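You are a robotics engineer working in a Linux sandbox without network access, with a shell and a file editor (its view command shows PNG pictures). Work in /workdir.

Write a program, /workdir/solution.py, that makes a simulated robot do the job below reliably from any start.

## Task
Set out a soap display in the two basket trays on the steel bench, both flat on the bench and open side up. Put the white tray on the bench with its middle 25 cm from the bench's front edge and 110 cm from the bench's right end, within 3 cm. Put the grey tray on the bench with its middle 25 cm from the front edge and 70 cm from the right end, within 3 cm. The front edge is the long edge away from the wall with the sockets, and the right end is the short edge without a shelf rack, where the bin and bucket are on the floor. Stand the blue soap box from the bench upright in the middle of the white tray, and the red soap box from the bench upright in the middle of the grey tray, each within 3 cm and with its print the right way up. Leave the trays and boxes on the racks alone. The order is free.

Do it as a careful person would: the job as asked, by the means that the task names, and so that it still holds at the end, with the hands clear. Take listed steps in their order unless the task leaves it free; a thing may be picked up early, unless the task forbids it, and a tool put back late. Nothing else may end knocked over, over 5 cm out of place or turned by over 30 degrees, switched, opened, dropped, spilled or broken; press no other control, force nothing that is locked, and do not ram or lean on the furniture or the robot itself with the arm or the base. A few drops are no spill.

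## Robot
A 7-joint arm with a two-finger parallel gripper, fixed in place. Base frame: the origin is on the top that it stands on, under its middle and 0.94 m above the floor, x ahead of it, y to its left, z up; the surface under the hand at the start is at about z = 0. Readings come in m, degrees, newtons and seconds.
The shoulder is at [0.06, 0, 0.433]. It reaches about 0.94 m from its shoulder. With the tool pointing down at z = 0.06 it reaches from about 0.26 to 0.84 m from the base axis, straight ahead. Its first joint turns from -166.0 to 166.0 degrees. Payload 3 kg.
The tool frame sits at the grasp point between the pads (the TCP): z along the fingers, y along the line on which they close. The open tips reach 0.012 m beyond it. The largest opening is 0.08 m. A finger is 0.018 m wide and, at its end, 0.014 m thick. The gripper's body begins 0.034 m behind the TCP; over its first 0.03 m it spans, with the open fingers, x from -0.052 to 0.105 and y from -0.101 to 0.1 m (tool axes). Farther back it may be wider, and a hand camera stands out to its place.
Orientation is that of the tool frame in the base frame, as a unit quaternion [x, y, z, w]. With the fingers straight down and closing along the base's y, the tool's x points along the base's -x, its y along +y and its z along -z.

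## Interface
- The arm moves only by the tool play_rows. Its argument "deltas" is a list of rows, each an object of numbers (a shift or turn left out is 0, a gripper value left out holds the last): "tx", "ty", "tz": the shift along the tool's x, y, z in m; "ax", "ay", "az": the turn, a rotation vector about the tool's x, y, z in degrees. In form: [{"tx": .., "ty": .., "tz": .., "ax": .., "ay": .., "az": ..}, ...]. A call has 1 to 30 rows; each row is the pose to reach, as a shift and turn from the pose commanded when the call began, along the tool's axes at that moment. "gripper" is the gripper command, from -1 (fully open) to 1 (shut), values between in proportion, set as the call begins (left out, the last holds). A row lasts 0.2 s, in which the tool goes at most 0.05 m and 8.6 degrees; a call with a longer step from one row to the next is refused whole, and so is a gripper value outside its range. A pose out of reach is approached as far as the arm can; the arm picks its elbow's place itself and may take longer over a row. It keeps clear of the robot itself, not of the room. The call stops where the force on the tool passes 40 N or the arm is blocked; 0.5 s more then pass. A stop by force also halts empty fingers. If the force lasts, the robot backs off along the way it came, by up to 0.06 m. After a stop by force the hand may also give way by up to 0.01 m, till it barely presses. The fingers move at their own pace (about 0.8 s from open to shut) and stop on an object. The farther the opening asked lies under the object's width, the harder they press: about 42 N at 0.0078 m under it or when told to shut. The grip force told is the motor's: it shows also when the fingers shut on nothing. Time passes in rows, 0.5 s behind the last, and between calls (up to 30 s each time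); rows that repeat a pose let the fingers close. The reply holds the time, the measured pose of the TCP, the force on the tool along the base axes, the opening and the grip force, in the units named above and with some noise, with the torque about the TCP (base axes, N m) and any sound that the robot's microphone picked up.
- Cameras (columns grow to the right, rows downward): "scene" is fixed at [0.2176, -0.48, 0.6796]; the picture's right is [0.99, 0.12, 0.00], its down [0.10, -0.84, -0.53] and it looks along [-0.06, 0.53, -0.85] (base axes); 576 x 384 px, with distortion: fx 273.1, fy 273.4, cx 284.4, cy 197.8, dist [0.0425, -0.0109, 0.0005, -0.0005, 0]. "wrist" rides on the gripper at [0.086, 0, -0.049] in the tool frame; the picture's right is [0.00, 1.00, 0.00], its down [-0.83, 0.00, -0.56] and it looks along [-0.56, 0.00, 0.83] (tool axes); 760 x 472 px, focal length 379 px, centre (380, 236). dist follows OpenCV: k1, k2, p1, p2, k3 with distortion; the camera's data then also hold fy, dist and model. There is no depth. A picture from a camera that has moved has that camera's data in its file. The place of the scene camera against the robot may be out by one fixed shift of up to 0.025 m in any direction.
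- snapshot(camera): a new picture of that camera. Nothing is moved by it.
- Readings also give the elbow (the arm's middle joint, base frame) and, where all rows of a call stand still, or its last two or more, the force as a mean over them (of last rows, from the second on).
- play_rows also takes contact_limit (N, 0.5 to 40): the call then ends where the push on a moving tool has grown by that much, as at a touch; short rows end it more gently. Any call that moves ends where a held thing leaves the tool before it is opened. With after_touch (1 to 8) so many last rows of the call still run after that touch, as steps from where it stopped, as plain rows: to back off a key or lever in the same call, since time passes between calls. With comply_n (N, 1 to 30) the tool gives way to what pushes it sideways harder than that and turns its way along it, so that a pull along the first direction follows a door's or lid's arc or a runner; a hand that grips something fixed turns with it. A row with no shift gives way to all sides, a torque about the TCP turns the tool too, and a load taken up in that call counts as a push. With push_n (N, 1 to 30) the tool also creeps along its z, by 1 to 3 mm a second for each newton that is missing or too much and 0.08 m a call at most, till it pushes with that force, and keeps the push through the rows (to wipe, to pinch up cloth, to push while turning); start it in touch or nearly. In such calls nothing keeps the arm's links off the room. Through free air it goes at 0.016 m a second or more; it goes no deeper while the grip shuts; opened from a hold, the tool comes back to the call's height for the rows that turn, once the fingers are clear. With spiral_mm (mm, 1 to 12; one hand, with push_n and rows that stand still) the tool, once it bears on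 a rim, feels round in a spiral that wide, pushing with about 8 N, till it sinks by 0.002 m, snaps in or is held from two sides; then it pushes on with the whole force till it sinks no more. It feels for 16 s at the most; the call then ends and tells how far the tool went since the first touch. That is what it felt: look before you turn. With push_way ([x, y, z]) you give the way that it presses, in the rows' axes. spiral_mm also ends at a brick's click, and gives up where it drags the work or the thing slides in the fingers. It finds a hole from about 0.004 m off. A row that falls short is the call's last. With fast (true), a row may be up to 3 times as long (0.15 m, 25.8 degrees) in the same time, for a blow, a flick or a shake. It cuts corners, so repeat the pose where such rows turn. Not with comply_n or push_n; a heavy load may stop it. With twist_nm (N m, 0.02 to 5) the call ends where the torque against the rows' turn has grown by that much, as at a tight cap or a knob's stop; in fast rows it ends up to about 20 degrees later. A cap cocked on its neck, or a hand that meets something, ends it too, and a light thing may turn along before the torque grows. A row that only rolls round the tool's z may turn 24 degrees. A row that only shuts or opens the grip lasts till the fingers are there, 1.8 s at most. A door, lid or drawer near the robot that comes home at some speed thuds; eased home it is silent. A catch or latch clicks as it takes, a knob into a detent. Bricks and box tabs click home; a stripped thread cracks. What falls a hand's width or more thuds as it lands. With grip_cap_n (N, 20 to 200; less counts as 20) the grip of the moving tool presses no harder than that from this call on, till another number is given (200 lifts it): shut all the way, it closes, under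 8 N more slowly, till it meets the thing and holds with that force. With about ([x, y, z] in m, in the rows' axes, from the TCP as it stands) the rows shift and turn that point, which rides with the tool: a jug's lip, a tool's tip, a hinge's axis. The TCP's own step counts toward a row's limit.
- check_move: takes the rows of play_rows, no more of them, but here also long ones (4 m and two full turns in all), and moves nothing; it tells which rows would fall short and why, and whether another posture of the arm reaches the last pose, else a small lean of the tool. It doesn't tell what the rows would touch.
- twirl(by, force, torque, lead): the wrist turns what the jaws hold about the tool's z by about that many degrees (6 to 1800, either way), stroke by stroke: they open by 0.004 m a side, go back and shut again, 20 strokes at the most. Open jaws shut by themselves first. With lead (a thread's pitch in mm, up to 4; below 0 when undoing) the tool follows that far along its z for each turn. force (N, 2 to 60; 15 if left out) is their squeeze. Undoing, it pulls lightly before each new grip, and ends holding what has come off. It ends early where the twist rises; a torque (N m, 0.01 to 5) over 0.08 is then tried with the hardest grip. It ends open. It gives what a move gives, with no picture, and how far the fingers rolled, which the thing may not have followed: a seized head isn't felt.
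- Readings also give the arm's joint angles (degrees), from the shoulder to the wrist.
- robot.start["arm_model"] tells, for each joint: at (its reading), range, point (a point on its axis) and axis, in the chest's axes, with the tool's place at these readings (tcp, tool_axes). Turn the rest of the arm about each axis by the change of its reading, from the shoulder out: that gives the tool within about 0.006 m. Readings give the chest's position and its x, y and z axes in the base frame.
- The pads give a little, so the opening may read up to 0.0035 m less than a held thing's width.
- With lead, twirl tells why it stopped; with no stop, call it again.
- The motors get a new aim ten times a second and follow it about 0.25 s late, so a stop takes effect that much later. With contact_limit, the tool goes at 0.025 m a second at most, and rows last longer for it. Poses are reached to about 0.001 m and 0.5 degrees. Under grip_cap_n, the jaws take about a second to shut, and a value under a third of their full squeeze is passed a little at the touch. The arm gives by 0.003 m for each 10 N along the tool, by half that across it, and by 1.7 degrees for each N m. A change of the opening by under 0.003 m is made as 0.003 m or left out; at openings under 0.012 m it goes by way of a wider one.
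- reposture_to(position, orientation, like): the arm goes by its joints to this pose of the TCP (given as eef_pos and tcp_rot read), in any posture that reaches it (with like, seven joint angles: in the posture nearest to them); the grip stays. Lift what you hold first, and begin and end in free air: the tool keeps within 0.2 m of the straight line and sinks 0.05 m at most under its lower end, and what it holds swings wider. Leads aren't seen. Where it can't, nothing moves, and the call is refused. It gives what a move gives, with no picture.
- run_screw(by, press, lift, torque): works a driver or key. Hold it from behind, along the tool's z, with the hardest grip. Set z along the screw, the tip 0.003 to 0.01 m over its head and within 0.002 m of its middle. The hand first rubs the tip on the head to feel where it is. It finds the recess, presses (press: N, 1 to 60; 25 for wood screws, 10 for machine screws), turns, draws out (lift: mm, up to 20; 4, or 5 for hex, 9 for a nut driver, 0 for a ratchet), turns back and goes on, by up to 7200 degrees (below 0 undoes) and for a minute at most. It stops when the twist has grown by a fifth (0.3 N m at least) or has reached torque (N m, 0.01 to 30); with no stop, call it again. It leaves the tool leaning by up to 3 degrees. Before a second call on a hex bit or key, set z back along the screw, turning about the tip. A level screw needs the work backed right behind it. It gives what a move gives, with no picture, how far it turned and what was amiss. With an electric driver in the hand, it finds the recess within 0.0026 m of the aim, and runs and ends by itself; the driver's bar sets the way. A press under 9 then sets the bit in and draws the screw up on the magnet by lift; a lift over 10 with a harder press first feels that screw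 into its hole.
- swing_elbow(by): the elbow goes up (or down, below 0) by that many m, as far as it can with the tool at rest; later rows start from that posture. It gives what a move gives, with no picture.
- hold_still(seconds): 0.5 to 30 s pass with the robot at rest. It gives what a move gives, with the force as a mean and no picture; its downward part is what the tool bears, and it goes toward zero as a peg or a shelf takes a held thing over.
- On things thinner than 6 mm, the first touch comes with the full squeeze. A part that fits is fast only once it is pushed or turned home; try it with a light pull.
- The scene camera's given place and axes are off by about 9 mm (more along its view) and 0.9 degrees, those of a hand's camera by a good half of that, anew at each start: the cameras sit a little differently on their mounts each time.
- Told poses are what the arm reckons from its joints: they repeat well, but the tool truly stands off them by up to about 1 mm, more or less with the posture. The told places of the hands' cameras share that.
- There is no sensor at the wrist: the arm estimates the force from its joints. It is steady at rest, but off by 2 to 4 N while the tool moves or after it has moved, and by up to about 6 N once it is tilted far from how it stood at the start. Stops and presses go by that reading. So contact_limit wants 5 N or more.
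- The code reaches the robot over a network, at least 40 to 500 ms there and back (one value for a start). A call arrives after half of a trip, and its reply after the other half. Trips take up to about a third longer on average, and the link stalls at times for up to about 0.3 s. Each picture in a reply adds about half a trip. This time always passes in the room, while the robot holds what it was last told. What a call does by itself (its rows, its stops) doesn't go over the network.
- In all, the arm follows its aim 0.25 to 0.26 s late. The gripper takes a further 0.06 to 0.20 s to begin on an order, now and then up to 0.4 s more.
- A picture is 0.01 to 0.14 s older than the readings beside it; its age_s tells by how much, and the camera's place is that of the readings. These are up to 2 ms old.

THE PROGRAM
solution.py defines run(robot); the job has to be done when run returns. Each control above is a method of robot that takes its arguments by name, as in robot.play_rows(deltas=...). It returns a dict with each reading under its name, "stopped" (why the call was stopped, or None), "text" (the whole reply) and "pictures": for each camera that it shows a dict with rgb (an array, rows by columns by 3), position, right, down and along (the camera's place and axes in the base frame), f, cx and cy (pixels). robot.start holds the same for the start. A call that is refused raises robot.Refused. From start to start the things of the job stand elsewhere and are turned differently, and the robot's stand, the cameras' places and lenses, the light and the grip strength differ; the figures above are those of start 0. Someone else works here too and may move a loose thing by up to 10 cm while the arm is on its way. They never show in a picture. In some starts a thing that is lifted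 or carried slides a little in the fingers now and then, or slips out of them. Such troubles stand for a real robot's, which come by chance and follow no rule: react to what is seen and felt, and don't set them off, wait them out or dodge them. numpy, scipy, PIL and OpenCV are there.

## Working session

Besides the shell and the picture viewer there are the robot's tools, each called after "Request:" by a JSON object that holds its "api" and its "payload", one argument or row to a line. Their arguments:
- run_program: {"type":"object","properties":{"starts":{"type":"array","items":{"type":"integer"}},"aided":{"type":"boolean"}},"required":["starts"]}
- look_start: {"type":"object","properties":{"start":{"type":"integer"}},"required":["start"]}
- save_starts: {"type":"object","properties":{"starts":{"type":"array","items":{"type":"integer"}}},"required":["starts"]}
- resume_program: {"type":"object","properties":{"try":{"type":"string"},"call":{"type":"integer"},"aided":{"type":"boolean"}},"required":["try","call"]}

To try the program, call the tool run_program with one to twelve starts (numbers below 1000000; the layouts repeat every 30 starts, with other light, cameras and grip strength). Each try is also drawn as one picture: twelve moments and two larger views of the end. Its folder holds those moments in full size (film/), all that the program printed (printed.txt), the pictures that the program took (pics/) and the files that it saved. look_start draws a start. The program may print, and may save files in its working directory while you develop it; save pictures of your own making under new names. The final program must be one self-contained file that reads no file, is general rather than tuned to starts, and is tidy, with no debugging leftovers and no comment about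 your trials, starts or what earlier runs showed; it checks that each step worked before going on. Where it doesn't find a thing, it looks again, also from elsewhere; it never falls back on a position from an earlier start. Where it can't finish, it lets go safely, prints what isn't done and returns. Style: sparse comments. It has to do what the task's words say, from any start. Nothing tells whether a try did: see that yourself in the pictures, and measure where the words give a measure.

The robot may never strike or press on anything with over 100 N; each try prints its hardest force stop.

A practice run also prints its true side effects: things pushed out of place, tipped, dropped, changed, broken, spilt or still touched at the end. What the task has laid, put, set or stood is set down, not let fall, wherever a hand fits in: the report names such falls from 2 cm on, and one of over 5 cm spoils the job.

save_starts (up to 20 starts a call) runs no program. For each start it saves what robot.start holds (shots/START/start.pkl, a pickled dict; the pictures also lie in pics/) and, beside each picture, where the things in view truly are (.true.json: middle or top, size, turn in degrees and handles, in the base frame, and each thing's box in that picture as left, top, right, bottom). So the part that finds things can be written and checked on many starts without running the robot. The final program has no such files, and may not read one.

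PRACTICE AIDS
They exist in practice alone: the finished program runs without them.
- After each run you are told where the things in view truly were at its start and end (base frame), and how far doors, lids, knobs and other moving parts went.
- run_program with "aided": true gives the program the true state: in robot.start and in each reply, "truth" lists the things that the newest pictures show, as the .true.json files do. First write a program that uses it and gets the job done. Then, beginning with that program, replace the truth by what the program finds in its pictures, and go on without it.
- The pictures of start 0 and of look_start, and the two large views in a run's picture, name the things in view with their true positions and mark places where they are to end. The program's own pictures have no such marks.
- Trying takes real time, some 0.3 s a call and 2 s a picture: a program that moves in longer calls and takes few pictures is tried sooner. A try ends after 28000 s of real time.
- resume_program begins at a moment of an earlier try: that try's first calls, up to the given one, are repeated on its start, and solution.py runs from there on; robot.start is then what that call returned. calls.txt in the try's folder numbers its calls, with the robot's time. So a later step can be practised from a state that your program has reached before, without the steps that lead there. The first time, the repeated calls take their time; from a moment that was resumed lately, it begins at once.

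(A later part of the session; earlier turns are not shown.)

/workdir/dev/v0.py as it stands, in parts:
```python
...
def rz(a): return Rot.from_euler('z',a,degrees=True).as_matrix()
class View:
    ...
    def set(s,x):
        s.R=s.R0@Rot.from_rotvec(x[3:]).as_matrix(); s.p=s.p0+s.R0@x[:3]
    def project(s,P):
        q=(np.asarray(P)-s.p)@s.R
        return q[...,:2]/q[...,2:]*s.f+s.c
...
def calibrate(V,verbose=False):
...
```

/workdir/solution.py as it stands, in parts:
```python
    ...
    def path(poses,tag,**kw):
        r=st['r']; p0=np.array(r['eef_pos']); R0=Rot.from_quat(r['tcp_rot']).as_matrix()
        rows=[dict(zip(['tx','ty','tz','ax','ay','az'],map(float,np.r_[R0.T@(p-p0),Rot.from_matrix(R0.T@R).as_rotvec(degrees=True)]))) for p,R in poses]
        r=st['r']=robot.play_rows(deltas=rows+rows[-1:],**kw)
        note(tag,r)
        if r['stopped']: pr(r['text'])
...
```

View /workdir/runs/006_start1/film.png

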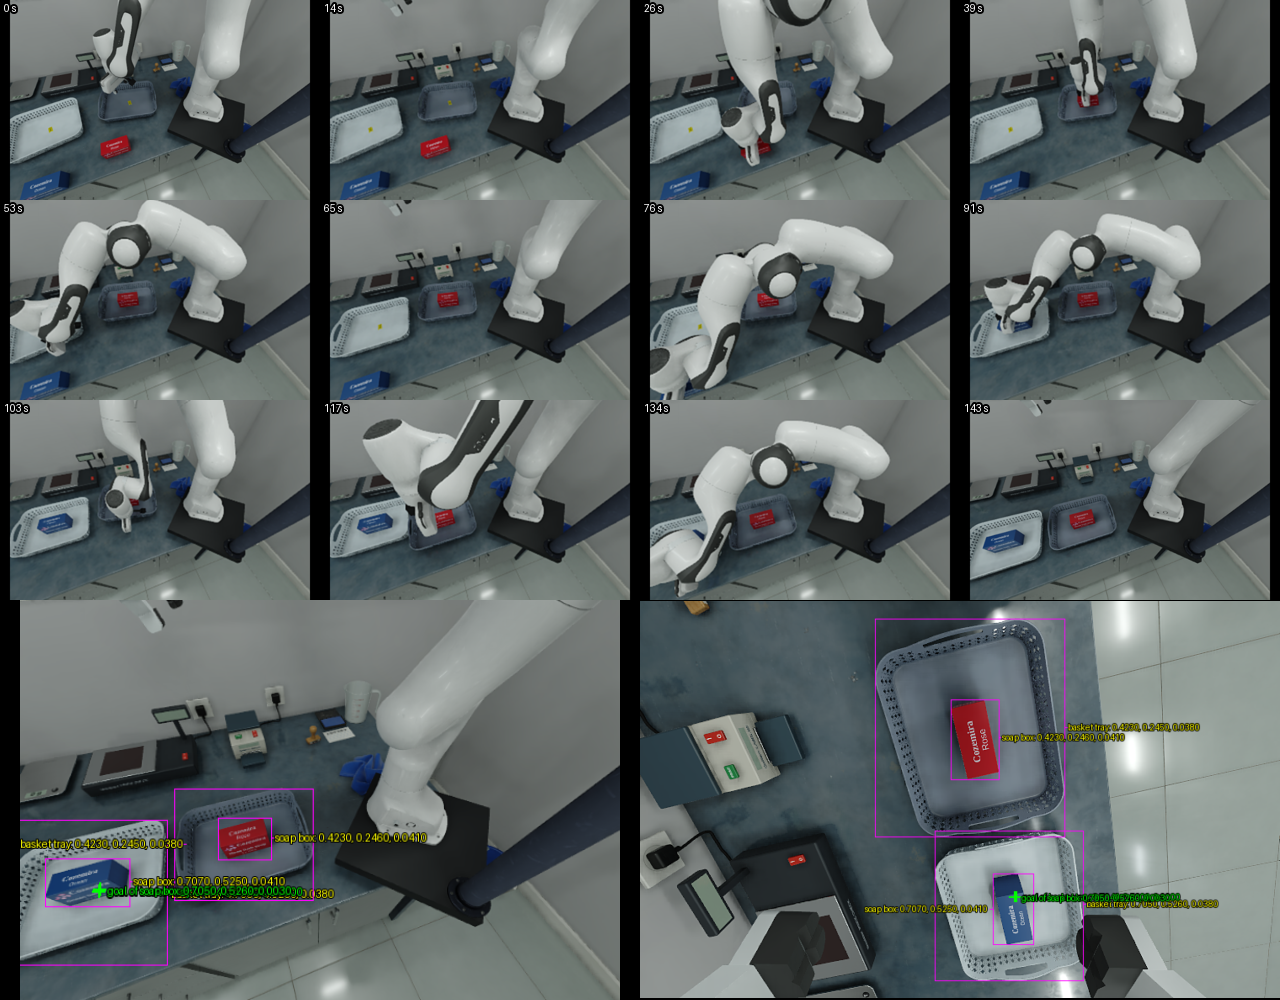

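Request:
{"api": "run_program", "payload": {
  "starts": [2,3,4,5,6,7,8,9,10,24],
  "aided": true
}}

```text
start 2: the program ran to its end; ended at 117 s after 79 calls; force stops 1, the hardest at 40 N; side effects: none; picture: runs/007_start2/film.png
truly, at the start (base frame, m): basket tray middle [0.366, 0.257, 0.038], turned 10.0 degrees; stocking bench top top [0.627, 0.273, 0.0], turned 0.0 degrees; basket tray middle [0.821, 0.18, 0.038], turned -10.0 degrees; soap box middle [0.477, -0.019, 0.038], turned 0.0 degrees; tray top [0.366, 0.257, 0.003], turned 10.0 degrees; soap box middle [0.658, -0.136, 0.038], turned 0.0 degrees; grey tray top [0.821, 0.18, 0.003], turned -10.0 degrees
truly, at the end (base frame, m): basket tray middle [0.376, 0.077, 0.038], turned 0.0 degrees; stocking bench top top [0.627, 0.273, 0.0], turned 0.0 degrees; basket tray middle [0.776, 0.075, 0.038], turned 0.0 degrees; soap box middle [0.493, -0.101, 0.038], turned 0.0 degrees; tray top [0.376, 0.077, 0.003], turned 0.0 degrees; soap box middle [0.777, 0.076, 0.041], turned 1.0 degrees; grey tray top [0.776, 0.075, 0.003], turned 0.0 degrees
truly, parts that move: top drawer unit drawer slides from 0 (shut) to 465 (open) mm: 0 at the start, 0 to 0 on the way, 0 at the end; price checker switch turns from 8 (shut) to -8 (open) degrees: 8 at the start, 8 to 8 on the way, 8 at the end; second drawer unit drawer slides from 0 (shut) to 465 (open) mm: 0 at the start, 0 to 0 on the way, 0 at the end

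start 3: the program ran to its end; ended at 163 s after 93 calls; force stops 0; side effects: none; picture: runs/007_start3/film.png
truly, at the start (base frame, m): basket tray middle [0.353, 0.231, 0.038], turned 10.0 degrees; stocking bench top top [0.627, 0.273, 0.0], turned 0.0 degrees; basket tray middle [0.85, 0.22, 0.038], turned -10.0 degrees; soap box middle [0.428, -0.105, 0.038], turned 0.0 degrees; tray top [0.353, 0.231, 0.003], turned 10.0 degrees; soap box middle [0.681, -0.117, 0.038], turned 0.0 degrees; grey tray top [0.85, 0.22, 0.003], turned -10.0 degrees
truly, at the end (base frame, m): basket tray middle [0.377, 0.076, 0.038], turned 0.0 degrees; stocking bench top top [0.627, 0.273, 0.0], turned 0.0 degrees; basket tray middle [0.777, 0.075, 0.038], turned 0.0 degrees; soap box middle [0.376, 0.076, 0.041], turned 0.0 degrees; soap box middle [0.776, 0.077, 0.041], turned 0.0 degrees
truly, parts that move: kitchen scale tare button slides from 0 (shut) to 2 (open) mm: -0 at the start, -0 to -0 on the way, -0 at the end; price checker switch turns from 8 (shut) to -8 (open) degrees: 8 at the start, 8 to 8 on the way, 8 at the end; print key slides from 0 (shut) to 3 (open) mm: -0 at the start, -0 to -0 on the way, -0 at the end

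start 4: the program ran to its end; ended at 115 s after 79 calls; force stops 0; side effects: none; picture: runs/007_start4/film.png
truly, at the start (base frame, m): basket tray middle [0.35, 0.22, 0.038], turned 10.0 degrees; stocking bench top top [0.627, 0.273, 0.0], turned 0.0 degrees; basket tray middle [0.859, 0.14, 0.038], turned -10.0 degrees; soap box middle [0.408, -0.053, 0.038], turned 0.0 degrees; tray top [0.35, 0.22, 0.003], turned 10.0 degrees; soap box middle [0.764, -0.124, 0.038], turned 0.0 degrees; grey tray top [0.859, 0.14, 0.003], turned -10.0 degrees; price checker middle [0.485, 0.545, 0.095], turned 0.0 degrees; price checker switch middle [0.622, 0.495, 0.06], turned to 8.0 degrees (shut 8.0, open -8.0); kitchen scale middle [0.125, 0.595, 0.009], turned 0.0 degrees
truly, at the end (base frame, m): basket tray middle [0.377, 0.074, 0.038], turned 0.0 degrees; stocking bench top top [0.627, 0.273, 0.0], turned 0.0 degrees; basket tray middle [0.777, 0.076, 0.038], turned 0.0 degrees; soap box middle [0.379, 0.075, 0.041], turned 0.0 degrees; tray top [0.377, 0.074, 0.003], turned 0.0 degrees; soap box middle [0.758, -0.169, 0.038], turned 36.0 degrees; grey tray top [0.777, 0.076, 0.003], turned 0.0 degrees
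truly, parts that move: price checker switch turns from 8 (shut) to -8 (open) degrees: 8 at the start, 8 to 8 on the way, 8 at the end; top drawer unit drawer slides from 0 (shut) to 465 (open) mm: 0 at the start, 0 to 0 on the way, 0 at the end; second drawer unit drawer slides from 0 (shut) to 465 (open) mm: 0 at the start, 0 to 0 on the way, 0 at the end; printer switch turns from 8 (shut) to -8 (open) degrees: 8 at the start, 8 to 8 on the way, 8 at the end

start 5: the program ran to its end; ended at 111 s after 79 calls; force stops 1, the hardest at 42 N; side effects: none; picture: runs/007_start5/film.png
truly, at the start (base frame, m): basket tray middle [0.373, 0.166, 0.038], turned 10.0 degrees; stocking bench top top [0.627, 0.273, 0.0], turned 0.0 degrees; basket tray middle [0.86, 0.144, 0.038], turned -10.0 degrees; soap box middle [0.42, -0.12, 0.038], turned 0.0 degrees; tray top [0.373, 0.166, 0.003], turned 10.0 degrees; soap box middle [0.669, -0.117, 0.038], turned 0.0 degrees; grey tray top [0.86, 0.144, 0.003], turned -10.0 degrees
truly, at the end (base frame, m): basket tray middle [0.374, 0.163, 0.038], turned 10.0 degrees; stocking bench top top [0.627, 0.273, 0.0], turned 0.0 degrees; basket tray middle [0.777, 0.075, 0.038], turned 0.0 degrees; soap box middle [0.341, -0.078, 0.038], turned -11.0 degrees; tray top [0.374, 0.163, 0.003], turned 10.0 degrees; soap box middle [0.778, 0.074, 0.041], turned 1.0 degrees; grey tray top [0.777, 0.075, 0.003], turned 0.0 degrees
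truly, parts that move: kitchen scale tare button slides from 0 (shut) to 2 (open) mm: -0 at the start, -0 to -0 on the way, -0 at the end; price checker switch turns from 8 (shut) to -8 (open) degrees: 8 at the start, 8 to 8 on the way, 8 at the end

start 6: the program ran to its end; ended at 128 s after 93 calls; force stops 0; side effects: soap tipped; soap on the floor; soap was dropped, not set down; soap box was let fall 93 cm into its place; picture: runs/007_start6/film.png
truly, at the start (base frame, m): basket tray middle [0.725, 0.491, 0.038], turned -125.0 degrees; stocking bench top top [0.634, 0.247, 0.0], turned -135.0 degrees; basket tray middle [0.386, 0.212, 0.038], turned -145.0 degrees; soap box middle [0.457, 0.61, 0.038], turned -135.0 degrees; tray top [0.725, 0.491, 0.003], turned -125.0 degrees; soap box middle [0.257, 0.469, 0.038], turned -135.0 degrees; grey tray top [0.386, 0.212, 0.003], turned -145.0 degrees
truly, at the end (base frame, m): basket tray middle [0.679, 0.56, 0.038], turned -135.0 degrees; stocking bench top top [0.634, 0.247, 0.0], turned -135.0 degrees; basket tray middle [0.388, 0.28, 0.038], turned -136.0 degrees; soap box middle [0.394, 0.682, -0.902], turned -121.0 degrees; tray top [0.679, 0.56, 0.003], turned -135.0 degrees; soap box middle [0.388, 0.28, 0.041], turned -136.0 degrees
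truly, parts that move: print key slides from 0 (shut) to 3 (open) mm: -0 at the start, -0 to -0 on the way, -0 at the end; printer switch turns from 8 (shut) to -8 (open) degrees: 8 at the start, 8 to 8 on the way, 8 at the end; price checker switch turns from 8 (shut) to -8 (open) degrees: 8 at the start, 8 to 8 on the way, 8 at the end; kitchen scale tare button slides from 0 (shut) to 2 (open) mm: -0 at the start, -0 to -0 on the way, -0 at the end; second drawer unit drawer slides from 0 (shut) to 465 (open) mm: 0 at the start, 0 to 0 on the way, 0 at the end

start 7: the program ran to its end; ended at 126 s after 93 calls; force stops 1, the hardest at 40 N; side effects: none; picture: runs/007_start7/film.png
truly, at the start (base frame, m): basket tray middle [0.871, -0.292, 0.038], turned -170.0 degrees; stocking bench top top [0.623, -0.323, 0.0], turned 180.0 degrees; basket tray middle [0.409, -0.208, 0.038], turned 170.0 degrees; soap box middle [0.778, 0.102, 0.038], turned 180.0 degrees; tray top [0.871, -0.292, 0.003], turned -170.0 degrees; soap box middle [0.533, 0.069, 0.038], turned 180.0 degrees; grey tray top [0.409, -0.208, 0.003], turned 170.0 degrees; printer switch middle [0.355, -0.573, 0.08], turned to 8.0 degrees (shut 8.0, open -8.0); label printer middle [0.39, -0.603, 0.038], turned 180.0 degrees; printer lid middle [0.39, -0.673, 0.082], turned to -0.0 degrees (shut 0.0, open 100.0); price checker switch middle [0.628, -0.545, 0.06], turned to 8.0 degrees (shut 8.0, open -8.0); microfibre cloth middle [-0.031, -0.276, 0.018], its own corners [[0.088, -0.312, 0.004], [-0.059, -0.37, 0.003], [-0.102, -0.21, 0.003], [-0.008, -0.223, 0.032]], 33% lying open
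truly, at the end (base frame, m): basket tray middle [0.871, -0.126, 0.038], turned 180.0 degrees; stocking bench top top [0.623, -0.323, 0.0], turned 180.0 degrees; basket tray middle [0.408, -0.21, 0.038], turned 170.0 degrees; soap box middle [0.873, -0.127, 0.041], turned 179.0 degrees; tray top [0.871, -0.126, 0.003], turned 180.0 degrees; soap box middle [0.461, 0.039, 0.038], turned 180.0 degrees; grey tray top [0.408, -0.21, 0.003], turned 170.0 degrees
truly, parts that move: printer switch turns from 8 (shut) to -8 (open) degrees: 8 at the start, 8 to 8 on the way, 8 at the end; printer lid turns from 0 (shut) to 100 (open) degrees: -0 at the start, -0 to -0 on the way, -0 at the end; price checker switch turns from 8 (shut) to -8 (open) degrees: 8 at the start, 8 to 8 on the way, 8 at the end; top drawer unit drawer slides from 0 (shut) to 465 (open) mm: 0 at the start, 0 to 0 on the way, 0 at the end; kitchen scale tare button slides from 0 (shut) to 2 (open) mm: -0 at the start, -0 to -0 on the way, -0 at the end

start 8: the program ran to its end; ended at 133 s after 93 calls; force stops 0; side effects: none; picture: runs/007_start8/film.png
truly, at the start (base frame, m): basket tray middle [0.401, 0.196, 0.038], turned 10.0 degrees; stocking bench top top [0.677, 0.323, 0.0], turned 0.0 degrees; basket tray middle [0.899, 0.175, 0.038], turned -10.0 degrees; soap box middle [0.447, -0.042, 0.038], turned 0.0 degrees; tray top [0.401, 0.196, 0.003], turned 10.0 degrees; soap box middle [0.812, -0.063, 0.038], turned 0.0 degrees; grey tray top [0.899, 0.175, 0.003], turned -10.0 degrees
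truly, at the end (base frame, m): basket tray middle [0.426, 0.126, 0.038], turned 0.0 degrees; stocking bench top top [0.677, 0.323, 0.0], turned 0.0 degrees; basket tray middle [0.827, 0.126, 0.038], turned 0.0 degrees; soap box middle [0.427, 0.127, 0.041], turned 0.0 degrees; tray top [0.426, 0.126, 0.003], turned 0.0 degrees; soap box middle [0.827, 0.126, 0.041], turned 0.0 degrees; grey tray top [0.827, 0.126, 0.003], turned 0.0 degrees
truly, parts that move: top drawer unit drawer slides from 0 (shut) to 465 (open) mm: 0 at the start, 0 to 0 on the way, 0 at the end; price checker switch turns from 8 (shut) to -8 (open) degrees: 8 at the start, 8 to 8 on the way, 8 at the end; second drawer unit drawer slides from 0 (shut) to 465 (open) mm: 0 at the start, 0 to 0 on the way, 0 at the end; printer switch turns from 8 (shut) to -8 (open) degrees: 8 at the start, 8 to 8 on the way, 8 at the end

start 9: the program ran to its end; ended at 143 s after 93 calls; force stops 0; side effects: none; picture: runs/007_start9/film.png
truly, at the start (base frame, m): basket tray middle [0.382, 0.193, 0.038], turned 10.0 degrees; stocking bench top top [0.677, 0.223, 0.0], turned 0.0 degrees; basket tray middle [0.906, 0.061, 0.038], turned -10.0 degrees; soap box middle [0.489, -0.072, 0.038], turned 0.0 degrees; tray top [0.382, 0.193, 0.003], turned 10.0 degrees; soap box middle [0.749, -0.174, 0.038], turned 0.0 degrees; grey tray top [0.906, 0.061, 0.003], turned -10.0 degrees; price checker switch middle [0.672, 0.445, 0.06], turned to 8.0 degrees (shut 8.0, open -8.0); price checker middle [0.535, 0.495, 0.095], turned 0.0 degrees
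truly, at the end (base frame, m): basket tray middle [0.428, 0.026, 0.038], turned 0.0 degrees; stocking bench top top [0.677, 0.223, 0.0], turned 0.0 degrees; basket tray middle [0.827, 0.028, 0.038], turned 0.0 degrees; soap box middle [0.428, 0.027, 0.041], turned 1.0 degrees; tray top [0.428, 0.026, 0.003], turned 0.0 degrees; soap box middle [0.655, -0.17, 0.038], turned -8.0 degrees; grey tray top [0.827, 0.028, 0.003], turned 0.0 degrees
truly, parts that move: price checker switch turns from 8 (shut) to -8 (open) degrees: 8 at the start, 8 to 8 on the way, 8 at the end; top drawer unit drawer slides from 0 (shut) to 465 (open) mm: 0 at the start, 0 to 0 on the way, 0 at the end; second drawer unit drawer slides from 0 (shut) to 465 (open) mm: 0 at the start, 0 to 0 on the way, 0 at the end; print key slides from 0 (shut) to 3 (open) mm: -0 at the start, -0 to -0 on the way, -0 at the end; printer switch turns from 8 (shut) to -8 (open) degrees: 8 at the start, 8 to 8 on the way, 8 at the end

start 10: the program ran to its end; ended at 139 s after 93 calls; force stops 0; side effects: none; picture: runs/007_start10/film.png
truly, at the start (base frame, m): basket tray middle [0.371, -0.114, 0.038], turned -35.0 degrees; stocking bench top top [0.707, -0.25, 0.0], turned -45.0 degrees; basket tray middle [0.762, -0.462, 0.038], turned -55.0 degrees; soap box middle [0.273, -0.395, 0.038], turned -45.0 degrees; tray top [0.371, -0.114, 0.003], turned -35.0 degrees; soap box middle [0.49, -0.599, 0.038], turned -45.0 degrees; grey tray top [0.762, -0.462, 0.003], turned -55.0 degrees; kitchen scale tare button middle [0.558, 0.233, 0.019], slid to -0.0 (shut 0.0, open 0.002); price checker middle [0.799, 0.043, 0.095], turned -45.0 degrees; kitchen scale middle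 [0.58, 0.332, 0.009], turned -45.0 degrees; price checker switch middle [0.86, -0.09, 0.06], turned to 8.0 degrees (shut 8.0, open -8.0)
truly, at the end (base frame, m): basket tray middle [0.39, -0.212, 0.038], turned -45.0 degrees; stocking bench top top [0.707, -0.25, 0.0], turned -45.0 degrees; basket tray middle [0.675, -0.497, 0.038], turned -45.0 degrees; soap box middle [0.388, -0.212, 0.041], turned -45.0 degrees; soap box middle [0.674, -0.498, 0.041], turned -45.0 degrees; grey tray top [0.675, -0.497, 0.003], turned -45.0 degrees
truly, parts that move: kitchen scale tare button slides from 0 (shut) to 2 (open) mm: -0 at the start, -0 to -0 on the way, -0 at the end; price checker switch turns from 8 (shut) to -8 (open) degrees: 8 at the start, 8 to 8 on the way, 8 at the end; top drawer unit drawer slides from 0 (shut) to 465 (open) mm: 0 at the start, 0 to 0 on the way, 0 at the end; second drawer unit drawer slides from 0 (shut) to 465 (open) mm: 0 at the start, 0 to 0 on the way, 0 at the end; print key slides from 0 (shut) to 3 (open) mm: -0 at the start, -0 to -0 on the way, -0 at the end

start 24: the program ran to its end; ended at 139 s after 93 calls; force stops 0; side effects: none; picture: runs/007_start24/film.png
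truly, at the start (base frame, m): basket tray middle [0.404, -0.748, 0.038], turned 145.0 degrees; stocking bench top top [0.212, -0.669, 0.0], turned 135.0 degrees; basket tray middle [0.086, -0.469, 0.038], turned 125.0 degrees; soap box middle [0.557, -0.574, 0.038], turned 135.0 degrees; tray top [0.404, -0.748, 0.003], turned 145.0 degrees; soap box middle [0.351, -0.308, 0.038], turned 135.0 degrees; grey tray top [0.086, -0.469, 0.003], turned 125.0 degrees
truly, at the end (base frame, m): basket tray middle [0.526, -0.705, 0.038], turned 134.0 degrees; stocking bench top top [0.212, -0.669, 0.0], turned 135.0 degrees; basket tray middle [0.242, -0.419, 0.038], turned 133.0 degrees; soap box middle [0.528, -0.706, 0.041], turned 134.0 degrees; soap box middle [0.243, -0.419, 0.041], turned 133.0 degrees; grey tray top [0.242, -0.419, 0.003], turned 133.0 degrees
truly, parts that move: printer lid turns from 0 (shut) to 100 (open) degrees: -0 at the start, -0 to -0 on the way, -0 at the end; price checker switch turns from 8 (shut) to -8 (open) degrees: 8 at the start, 8 to 8 on the way, 8 at the end; top drawer unit drawer slides from 0 (shut) to 465 (open) mm: 0 at the start, 0 to 0 on the way, 0 at the end; kitchen scale tare button slides from 0 (shut) to 2 (open) mm: -0 at the start, -0 to -0 on the way, -0 at the end
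```

```bash
cd /workdir; for s in 2 4 5 6 7 9; do echo == $s; python3 - $s <<'E'
import sys,re
L=[l for l in open(f'runs/007_start{sys.argv[1]}/out.txt') if re.match(r'(move|down|shut|lift|carry|lower|touch|open|up|snap|slide)',l)]
k=[i for i,l in enumerate(L) if l.startswith('shut') and ' 0.058' not in l and ' 0.059' not in l]
idx=[i for i,l in enumerate(L) if l.startswith('snap box')][::2]
for i in idx:
    seg=L[i-1:i+13]
    bad=any(l.startswith('carry') and not re.search(r'\] 0.05[89]',l) for l in seg)
    if bad:
        for l in seg:
            if l.startswith('snap') and l.strip().endswith('[]'): continue
            print(re.sub(r'stopped in.*got','STOP',l).replace('None','').replace(', ',',').strip()[:170])
E
done
```

```text
== 2
move 16.3  [0.4774,-0.0194,0.1996] [2.9,0.8,-1.1] [0.14,0.35,0.03] 0.0799 0.0  []
move 17.7  [0.4768,-0.0187,0.2001] [0.2,1.0,0.2] [0.11,-0.01,-0.02] 0.0799 0.1  []
move 19.4  [0.477,-0.0187,0.1101] [0.2,0.1,0.3] [0.01,0.08,0.03] 0.0799 0.0  [('soap',(0.503,0.028,0.038),-3.0,0)]
down 21.6 stopped in row 2: the force on the tool passed its limit at 40 N (the readings are from after the stop); the commanded pose is now the measured one [0.477,-0.01
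shut 24.0  [0.4769,-0.0185,0.0873] [-0.2,0.8,-0.5] [-0.07,-0.07,-0.13] 0.0 17.9  [('soap',(0.503,0.027,0.038),-3.0,0)]
lift 26.0  [0.4766,-0.0194,0.1598] [0.8,1.4,-0.7] [-0.04,0.23,-0.13] 0.0 17.9  []
carry 29.5  [0.3659,0.2575,0.1618] [2.8,1.1,0.8] [0.05,0.22,-0.03] 0.0 17.7  []
lower 31.5  [0.366,0.2568,0.084] [2.5,1.4,-1.5] [-0.02,0.3,0.05] 0.0 17.9  []
== 4
move 44.8  [0.7633,-0.1221,0.1983] [1.3,-0.7,0.1] [0.01,-0.02,-0.1] 0.0799 0.1  []
move 46.0  [0.764,-0.1237,0.2006] [0.9,-0.1,-0.3] [-0.02,-0.09,-0.1] 0.0799 0.1  []
move 47.6  [0.7646,-0.1238,0.1097] [-0.5,-1.3,0.4] [0.05,-0.18,0.19] 0.0799 0.1  []
down 50.7  [0.7646,-0.1245,0.0592] [0.4,-0.9,1.0] [0.01,-0.23,0.04] 0.0799 0.1  []
shut 52.7  [0.7646,-0.124,0.0594] [-0.3,-1.5,0.2] [0.13,-0.49,0.02] 0.0589 35.1  []
lift 54.3 stopped in row 5: the held thing left the tool; the commanded pose is now the measured one [0.7642,-0.1236,0.1376] [0.1,-0.6,0.5] [-0.04,-0.4,0.03] 0.0 0.0  [('
carry 57.7  [0.8582,0.1401,0.1592] [0.7,-2.0,-0.8] [0.16,-0.24,0.1] 0.0 26.6  []
lower 59.5  [0.8599,0.1401,0.0854] [0.3,-0.9,0.4] [0.14,-0.19,-0.01] 0.0 27.6  []
== 5
move 16.9  [0.419,-0.1185,0.1993] [-0.9,0.8,-0.2] [-0.15,-0.02,0.01] 0.08 0.0  []
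move 18.1  [0.4202,-0.1201,0.2003] [-1.6,0.8,-0.7] [-0.05,-0.11,-0.08] 0.08 0.2  []
move 19.7  [0.4203,-0.12,0.1097] [-0.3,-0.6,-0.3] [0.06,-0.08,0.13] 0.08 0.0  [('soap',(0.373,-0.083,0.038),-2.0,0)]
snap pre         [('soap',(0.355,-0.069,0.038),-2.0,0)]
down 23.0  [0.4199,-0.1205,0.054] [-0.5,0.8,-0.7] [-0.09,0.06,0.0] 0.08 0.2  [('soap',(0.344,-0.062,0.038),-2.0,0)]
shut 25.4  [0.4198,-0.1205,0.0539] [-1.1,0.9,-0.6] [-0.09,0.05,0.05] 0.0 32.1  []
lift 27.6  [0.4198,-0.1196,0.1605] [-0.6,1.0,0.3] [0.07,-0.1,0.06] 0.0 32.9  []
carry 31.0  [0.3729,0.1662,0.1594] [-0.9,1.2,-0.2] [-0.05,-0.06,-0.01] 0.0 32.8  []
lower 32.9  [0.3733,0.1656,0.0851] [-1.1,1.5,0.1] [-0.19,0.04,-0.11] 0.0 32.7  []
== 6
move 63.0  [0.4562,0.6084,0.1984] [0.9,-0.6,-1.6] [-0.08,0.04,0.05] 0.0801 0.1  []
move 64.1  [0.4572,0.6107,0.1998] [0.2,0.1,-0.2] [-0.17,-0.09,0.0] 0.0801 0.1  []
move 65.5  [0.4577,0.6097,0.1109] [-1.2,0.4,-2.6] [-0.02,-0.48,-0.09] 0.0801 0.0  []
down 68.5  [0.4569,0.6104,0.0584] [-0.5,-0.6,-1.4] [0.12,-0.42,0.02] 0.0801 0.1  []
shut 70.5  [0.457,0.6103,0.0584] [-1.3,-2.3,-0.4] [0.05,-0.29,0.04] 0.0592 23.6  []
lift 72.3 stopped in row 7: the held thing left the tool; the commanded pose is now the measured one [0.4564,0.6102,0.1603] [-0.8,0.2,-3.2] [0.14,-0.39,-0.02] 0.0 0.1  [(
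carry 75.6  [0.7149,0.4805,0.1598] [0.1,0.1,-1.8] [0.02,-0.25,-0.02] 0.0 17.3  []
lower 77.3  [0.7148,0.4812,0.085] [0.3,0.0,-0.9] [-0.02,-0.2,0.05] 0.0 16.6  []
== 7
move 15.6  [0.5336,0.069,0.1997] [0.5,0.8,-0.1] [-0.11,-0.01,-0.05] 0.08 0.1  []
move 16.7  [0.5335,0.0691,0.1996] [0.4,0.7,-0.2] [-0.11,-0.03,-0.04] 0.08 0.1  []
move 18.0  [0.5322,0.0684,0.111] [-0.3,-0.2,0.0] [-0.11,-0.06,-0.06] 0.08 0.1  [('soap',(0.467,0.039,0.038),180.0,0)]
snap pre         [('soap',(0.46,0.036,0.038),180.0,0)]
down 20.1 STOP [0.533,0.0687,0.0869] [0.3,0.2,0.6] [-0.06,0.04,0.05] 0.08 0.0  [('soap',(0.461,0.036,0.037),180.0,0)]
shut 22.3  [0.5328,0.0685,0.0873] [-0.6,-0.1,0.0] [-0.02,-0.02,-0.06] 0.0 14.2  [('soap',(0.461,0.038,0.037),-180.0,0)]
lift 24.0  [0.5325,0.0692,0.159] [-0.5,0.4,-0.5] [-0.14,-0.07,-0.1] 0.0 13.6  [('soap',(0.461,0.038,0.038),-180.0,0)]
carry 27.5  [0.4104,-0.2091,0.1616] [1.1,0.8,-1.1] [-0.06,0.12,0.03] 0.0 13.5  []
lower 29.2  [0.4085,-0.2077,0.0842] [0.2,0.5,-0.9] [-0.09,-0.07,0.09] 0.0 13.9  []
== 9
move 68.7  [0.7483,-0.1746,0.1991] [1.0,-0.6,1.5] [0.14,0.01,-0.06] 0.0799 0.1  []
move 70.1  [0.7493,-0.1731,0.2] [0.7,-1.1,1.6] [0.2,0.08,-0.03] 0.0799 0.1  []
move 71.8  [0.7484,-0.1742,0.1104] [0.0,-0.5,0.6] [0.22,-0.07,0.16] 0.0799 0.0  [('soap',(0.692,-0.15,0.038),1.0,0)]
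down 74.2 STOP [0.7496,-0.1744,0.0891] [-0.7,-0.8,2.0] [0.12,0.01,0.14] 0.0799 0.1  []
shut 76.6  [0.7489,-0.1746,0.0892] [1.1,-1.1,3.8] [0.04,0.03,0.09] 0.0 19.0  [('soap',(0.691,-0.158,0.037),-4.0,0)]
lift 78.6  [0.7487,-0.1731,0.1597] [1.3,0.1,2.6] [-0.06,0.17,0.08] 0.0 18.8  [('soap',(0.691,-0.158,0.038),-4.0,0)]
carry 82.0  [0.8714,0.0626,0.1596] [0.9,-0.1,0.1] [0.01,0.05,0.06] 0.0 18.5  []
lower 84.0  [0.8704,0.0619,0.0853] [-1.7,-0.6,1.0] [0.1,-0.15,0.01] 0.0 18.5  []
```

```bash
cd /workdir; for s in 4 6; do grep -A22 'left the tool.*\[' runs/007_start$s/out.txt | grep -v '^[a-z_ ]*:' | sed 's/None//g; s/, /,/g' | cut -c1-330 | head -5; grep -i -m3 'sound\|heard\|thud' runs/007_start$s/out.txt | cut -c1-200; done; python3 - <<'E'
import pickle,cv2,numpy as np
ims=[]
for s in (4,6):
    L=pickle.load(open(f'runs/007_start{s}/log.pkl','rb'))
    i=[i for i,r in enumerate(L) if r['tag']=='pre'][1]
    ims.append(np.hstack([cv2.resize(r['pic']['rgb'][:,:,::-1],(507,315),interpolation=cv2.INTER_AREA) for r in L[i:i+3]]))
L=pickle.load(open(f'runs/007_start3/log.pkl','rb'))
i=[i for i,r in enumerate(L) if r['tag']=='pre'][0]
ims.append(np.hstack([cv2.resize(r['pic']['rgb'][:,:,::-1],(507,315),interpolation=cv2.INTER_AREA) for r in (L[i],L[i+1],L[i+3])]))
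cv2.imwrite('view/a.png',np.vstack(ims))
E
```

```text
lift 54.3 stopped in row 5: the held thing left the tool; the commanded pose is now the measured one [0.7642,-0.1236,0.1376] [0.1,-0.6,0.5] [-0.04,-0.4,0.03] 0.0 0.0  [('soap',(0.763,-0.126,0.038),1.0,0)]
joints allow a turn about the tool's z of: [170.0,-230.0]
stopped in row 5: the held thing left the tool; the commanded pose is now the measured one
snap held         []
carry 57.7  [0.8582,0.1401,0.1592] [0.7,-2.0,-0.8] [0.16,-0.24,0.1] 0.0 26.6  []
lift 72.3 stopped in row 7: the held thing left the tool; the commanded pose is now the measured one [0.4564,0.6102,0.1603] [-0.8,0.2,-3.2] [0.14,-0.39,-0.02] 0.0 0.1  [('soap',(0.458,0.604,0.038),-132.0,0)]
joints allow a turn about the tool's z of: [140.0,-260.0]
stopped in row 7: the held thing left the tool; the commanded pose is now the measured one
snap held         []
carry 75.6  [0.7149,0.4805,0.1598] [0.1,0.1,-1.8] [0.02,-0.25,-0.02] 0.0 17.3  []
up 123.6 None [0.4775, 0.6232, 0.1337] [0.6, -0.2, -2.7] [-0.23, -0.17, 0.04] 0.0405 0.1 {'heard': 'thud'} [('soap', (0.393, 0.683, -0.902), -122.0, 180)]
```

View /workdir/view/a.png

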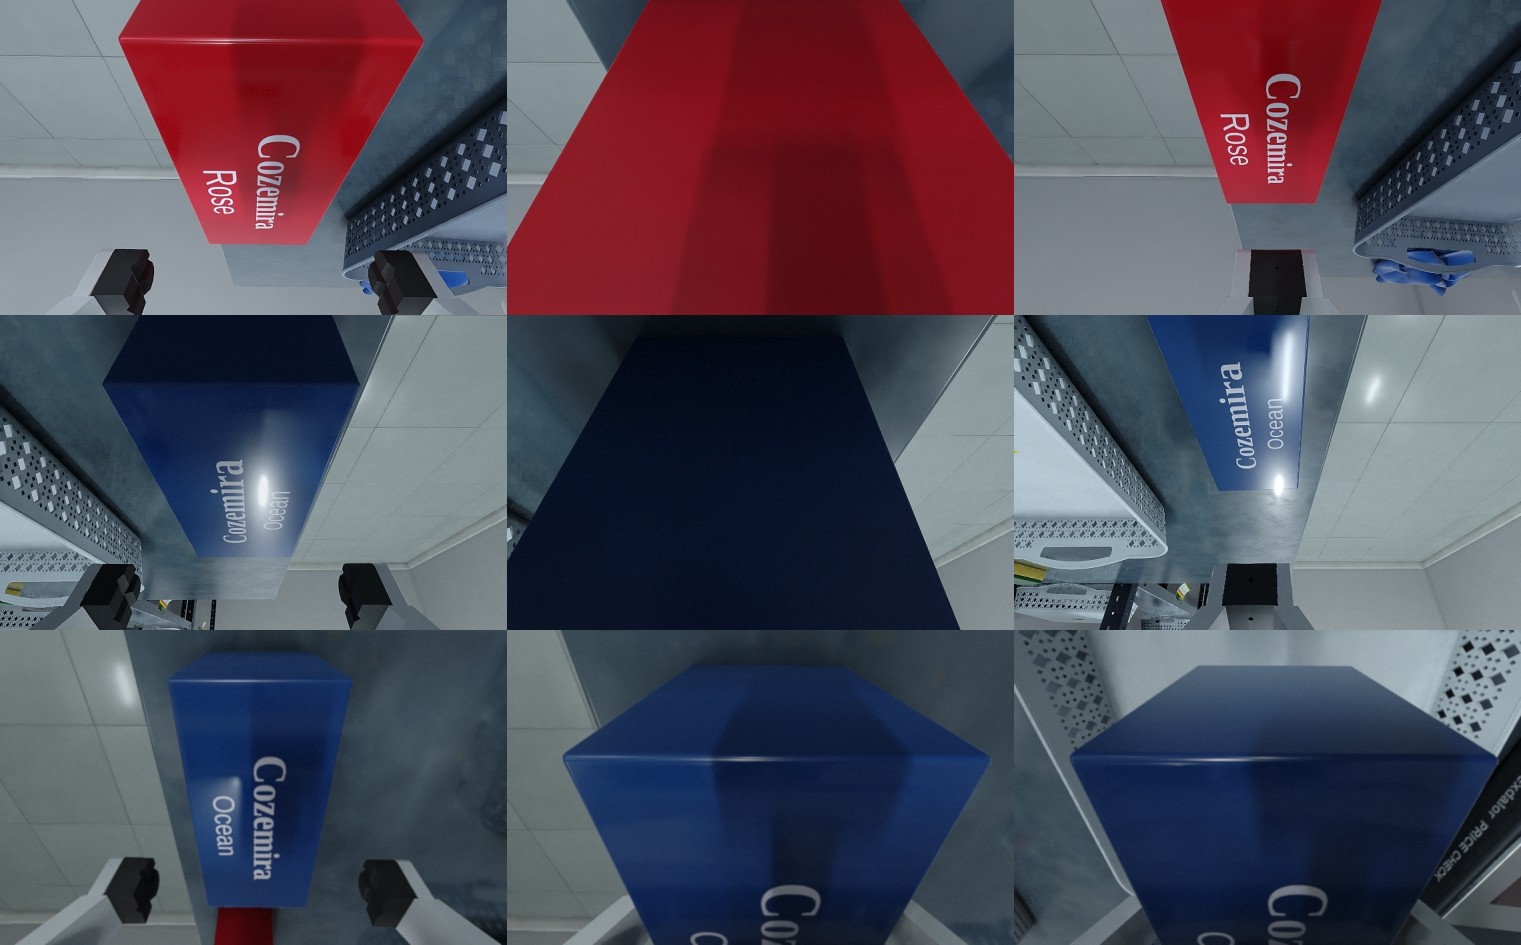

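```bash
cd /workdir; mkdir -p parts; cat > dev/t3.py <<'E'
import sys,glob,time; sys.path.insert(0,'dev')
from v0 import *
np.set_printoptions(precision=2,suppress=True,linewidth=200)
for d in sorted(glob.glob('runs/00[67]*')):
    L=pickle.load(open(d+'/log.pkl','rb'))
    V=[View(r['pic']) for r in L[:4]]
    x=calibrate(V)
    for v in V: v.set(x)
    v=V[3]; T=L[3]['truth']
    lg=np.log(cv2.GaussianBlur(v.rgb.astype(np.float32),(0,0),1.5)+6)
    def col(P):
        uv=v.project(P).round().astype(int); ok=(uv[:,0]>0)&(uv[:,0]<760)&(uv[:,1]>0)&(uv[:,1]<472); uv=uv[ok]
        c=np.median(lg[uv[:,1],uv[:,0]],0); return np.array([c[1],c[0]-c[1],c[2]-c[1]])
    g=np.stack(np.meshgrid(np.linspace(-1,1,9),np.linspace(-1,1,9),[0]),-1).reshape(-1,3)
    b=[t for t in T if t['name'].startswith('stock')][0]
    out={'bench':col(np.array(b['top'])+(g*[0.3,0.02,0]+[0,-0.28,0])@rz(b['yaw']).T),'floor':col(np.array(b['top'])+(g*[0.3,0.05,0]+[0,-0.56,0])@rz(b['yaw']).T)}
    for nm,h,z in (('soap box',[0.05,0.025,0],0.075),('basket tray',[0.1,0.08,0],0)):
        for i,t in enumerate(sorted([t for t in T if t['name']==nm],key=lambda t:(rz(-b['yaw'])@t['centre'])[0])):
            out[nm[:2]+str(i)]=col(np.array([*t['centre'][:2],z])+(g*h)@rz(t['yaw']).T)
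    fl=v.rgb[100:150,20:70].astype(float)
    print(d[-7:],' '.join(f'{k}{c}' for k,c in out.items()))
E
python3 dev/t3.py
python3 - <<'E'
import pickle,cv2,numpy as np,glob
acc=[]
for d in sorted(glob.glob('runs/00[567]*')):
    L=pickle.load(open(d+'/log.pkl','rb'))
    A=np.stack([cv2.cvtColor(r['pic']['rgb'],cv2.COLOR_RGB2GRAY) for r in L if r['reading']['finger_gap']>0.079 and r['reading']['eef_pos'][2]>0.15]).astype(np.float32)
    g=np.median(A,0); acc.append(g/g.mean())
im=np.clip(np.mean(acc,0)*128,0,255).astype(np.uint8)
cv2.imwrite('view/a.png',im[236:])
E
```

```text
_start0 bench[ 4.89 -0.23  0.14] floor[ 5.11 -0.11  0.02] so0[ 4.95 -0.25  0.25] so1[4.39 0.89 0.19] ba0[ 5.28 -0.11  0.04] ba1[ 5.05 -0.15  0.12]
_start1 bench[ 4.78 -0.09  0.  ] floor[ 5.01 -0.06 -0.05] so0[ 4.48 -0.41  0.34] so1[3.7  1.38 0.17] ba0[ 5.16 -0.06 -0.01] ba1[ 4.62 -0.12  0.06]
start10 bench[ 4.92 -0.09  0.08] floor[ 5.03 -0.08  0.04] so0[ 4.6  -0.49  0.45] so1[4.25 1.   0.18] ba0[ 5.22 -0.08  0.07] ba1[ 4.91 -0.11  0.14]
_start2 bench[ 4.68 -0.19  0.16] floor[ 4.99 -0.11  0.  ] so0[ 4.83 -0.21  0.23] so1[4.24 0.91 0.16] ba0[ 5.16 -0.11  0.04] ba1[ 4.86 -0.16  0.11]
start24 bench[ 4.64 -0.22  0.11] floor[ 5.11 -0.12  0.03] so0[ 5.09 -0.15  0.17] so1[4.18 0.97 0.2 ] ba0[ 5.21 -0.13  0.07] ba1[ 4.81 -0.18  0.15]
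_start3 bench[ 4.61 -0.16  0.08] floor[ 4.88 -0.09  0.01] so0[ 4.36 -0.59  0.52] so1[4.12 0.99 0.14] ba0[ 5.11 -0.1   0.05] ba1[ 4.72 -0.14  0.14]
_start4 bench[ 4.67 -0.13  0.11] floor[ 4.98 -0.09  0.03] so0[ 4.48 -0.53  0.47] so1[4.06 1.1  0.25] ba0[ 5.18 -0.09  0.06] ba1[ 4.84 -0.13  0.13]
_start5 bench[ 5.03 -0.1   0.08] floor[ 5.14 -0.07  0.03] so0[ 4.71 -0.5   0.42] so1[4.77 0.6  0.11] ba0[ 5.35 -0.06  0.05] ba1[ 5.13 -0.1   0.11]
_start6 bench[ 4.84 -0.15  0.1 ] floor[ 5.08 -0.1   0.02] so0[ 4.59 -0.48  0.41] so1[3.6  1.55 0.34] ba0[ 5.27 -0.09  0.05] ba1[ 4.98 -0.13  0.11]
_start7 bench[ 4.6  -0.1   0.07] floor[ 5.07 -0.03 -0.01] so0[ 4.54 -0.27  0.33] so1[3.51 1.55 0.23] ba0[ 5.09 -0.05  0.03] ba1[ 4.55 -0.1   0.12]
_start8 bench[ 4.6  -0.13  0.11] floor[ 5.01 -0.07 -0.01] so0[ 4.37 -0.49  0.45] so1[3.94 1.18 0.18] ba0[ 5.08 -0.08  0.03] ba1[ 4.75 -0.12  0.13]
_start9 bench[ 4.78 -0.15  0.16] floor[ 5.05 -0.09  0.02] so0[ 4.73 -0.3   0.34] so1[3.98 1.24 0.26] ba0[ 5.22 -0.09  0.05] ba1[ 4.97 -0.13  0.12]
```

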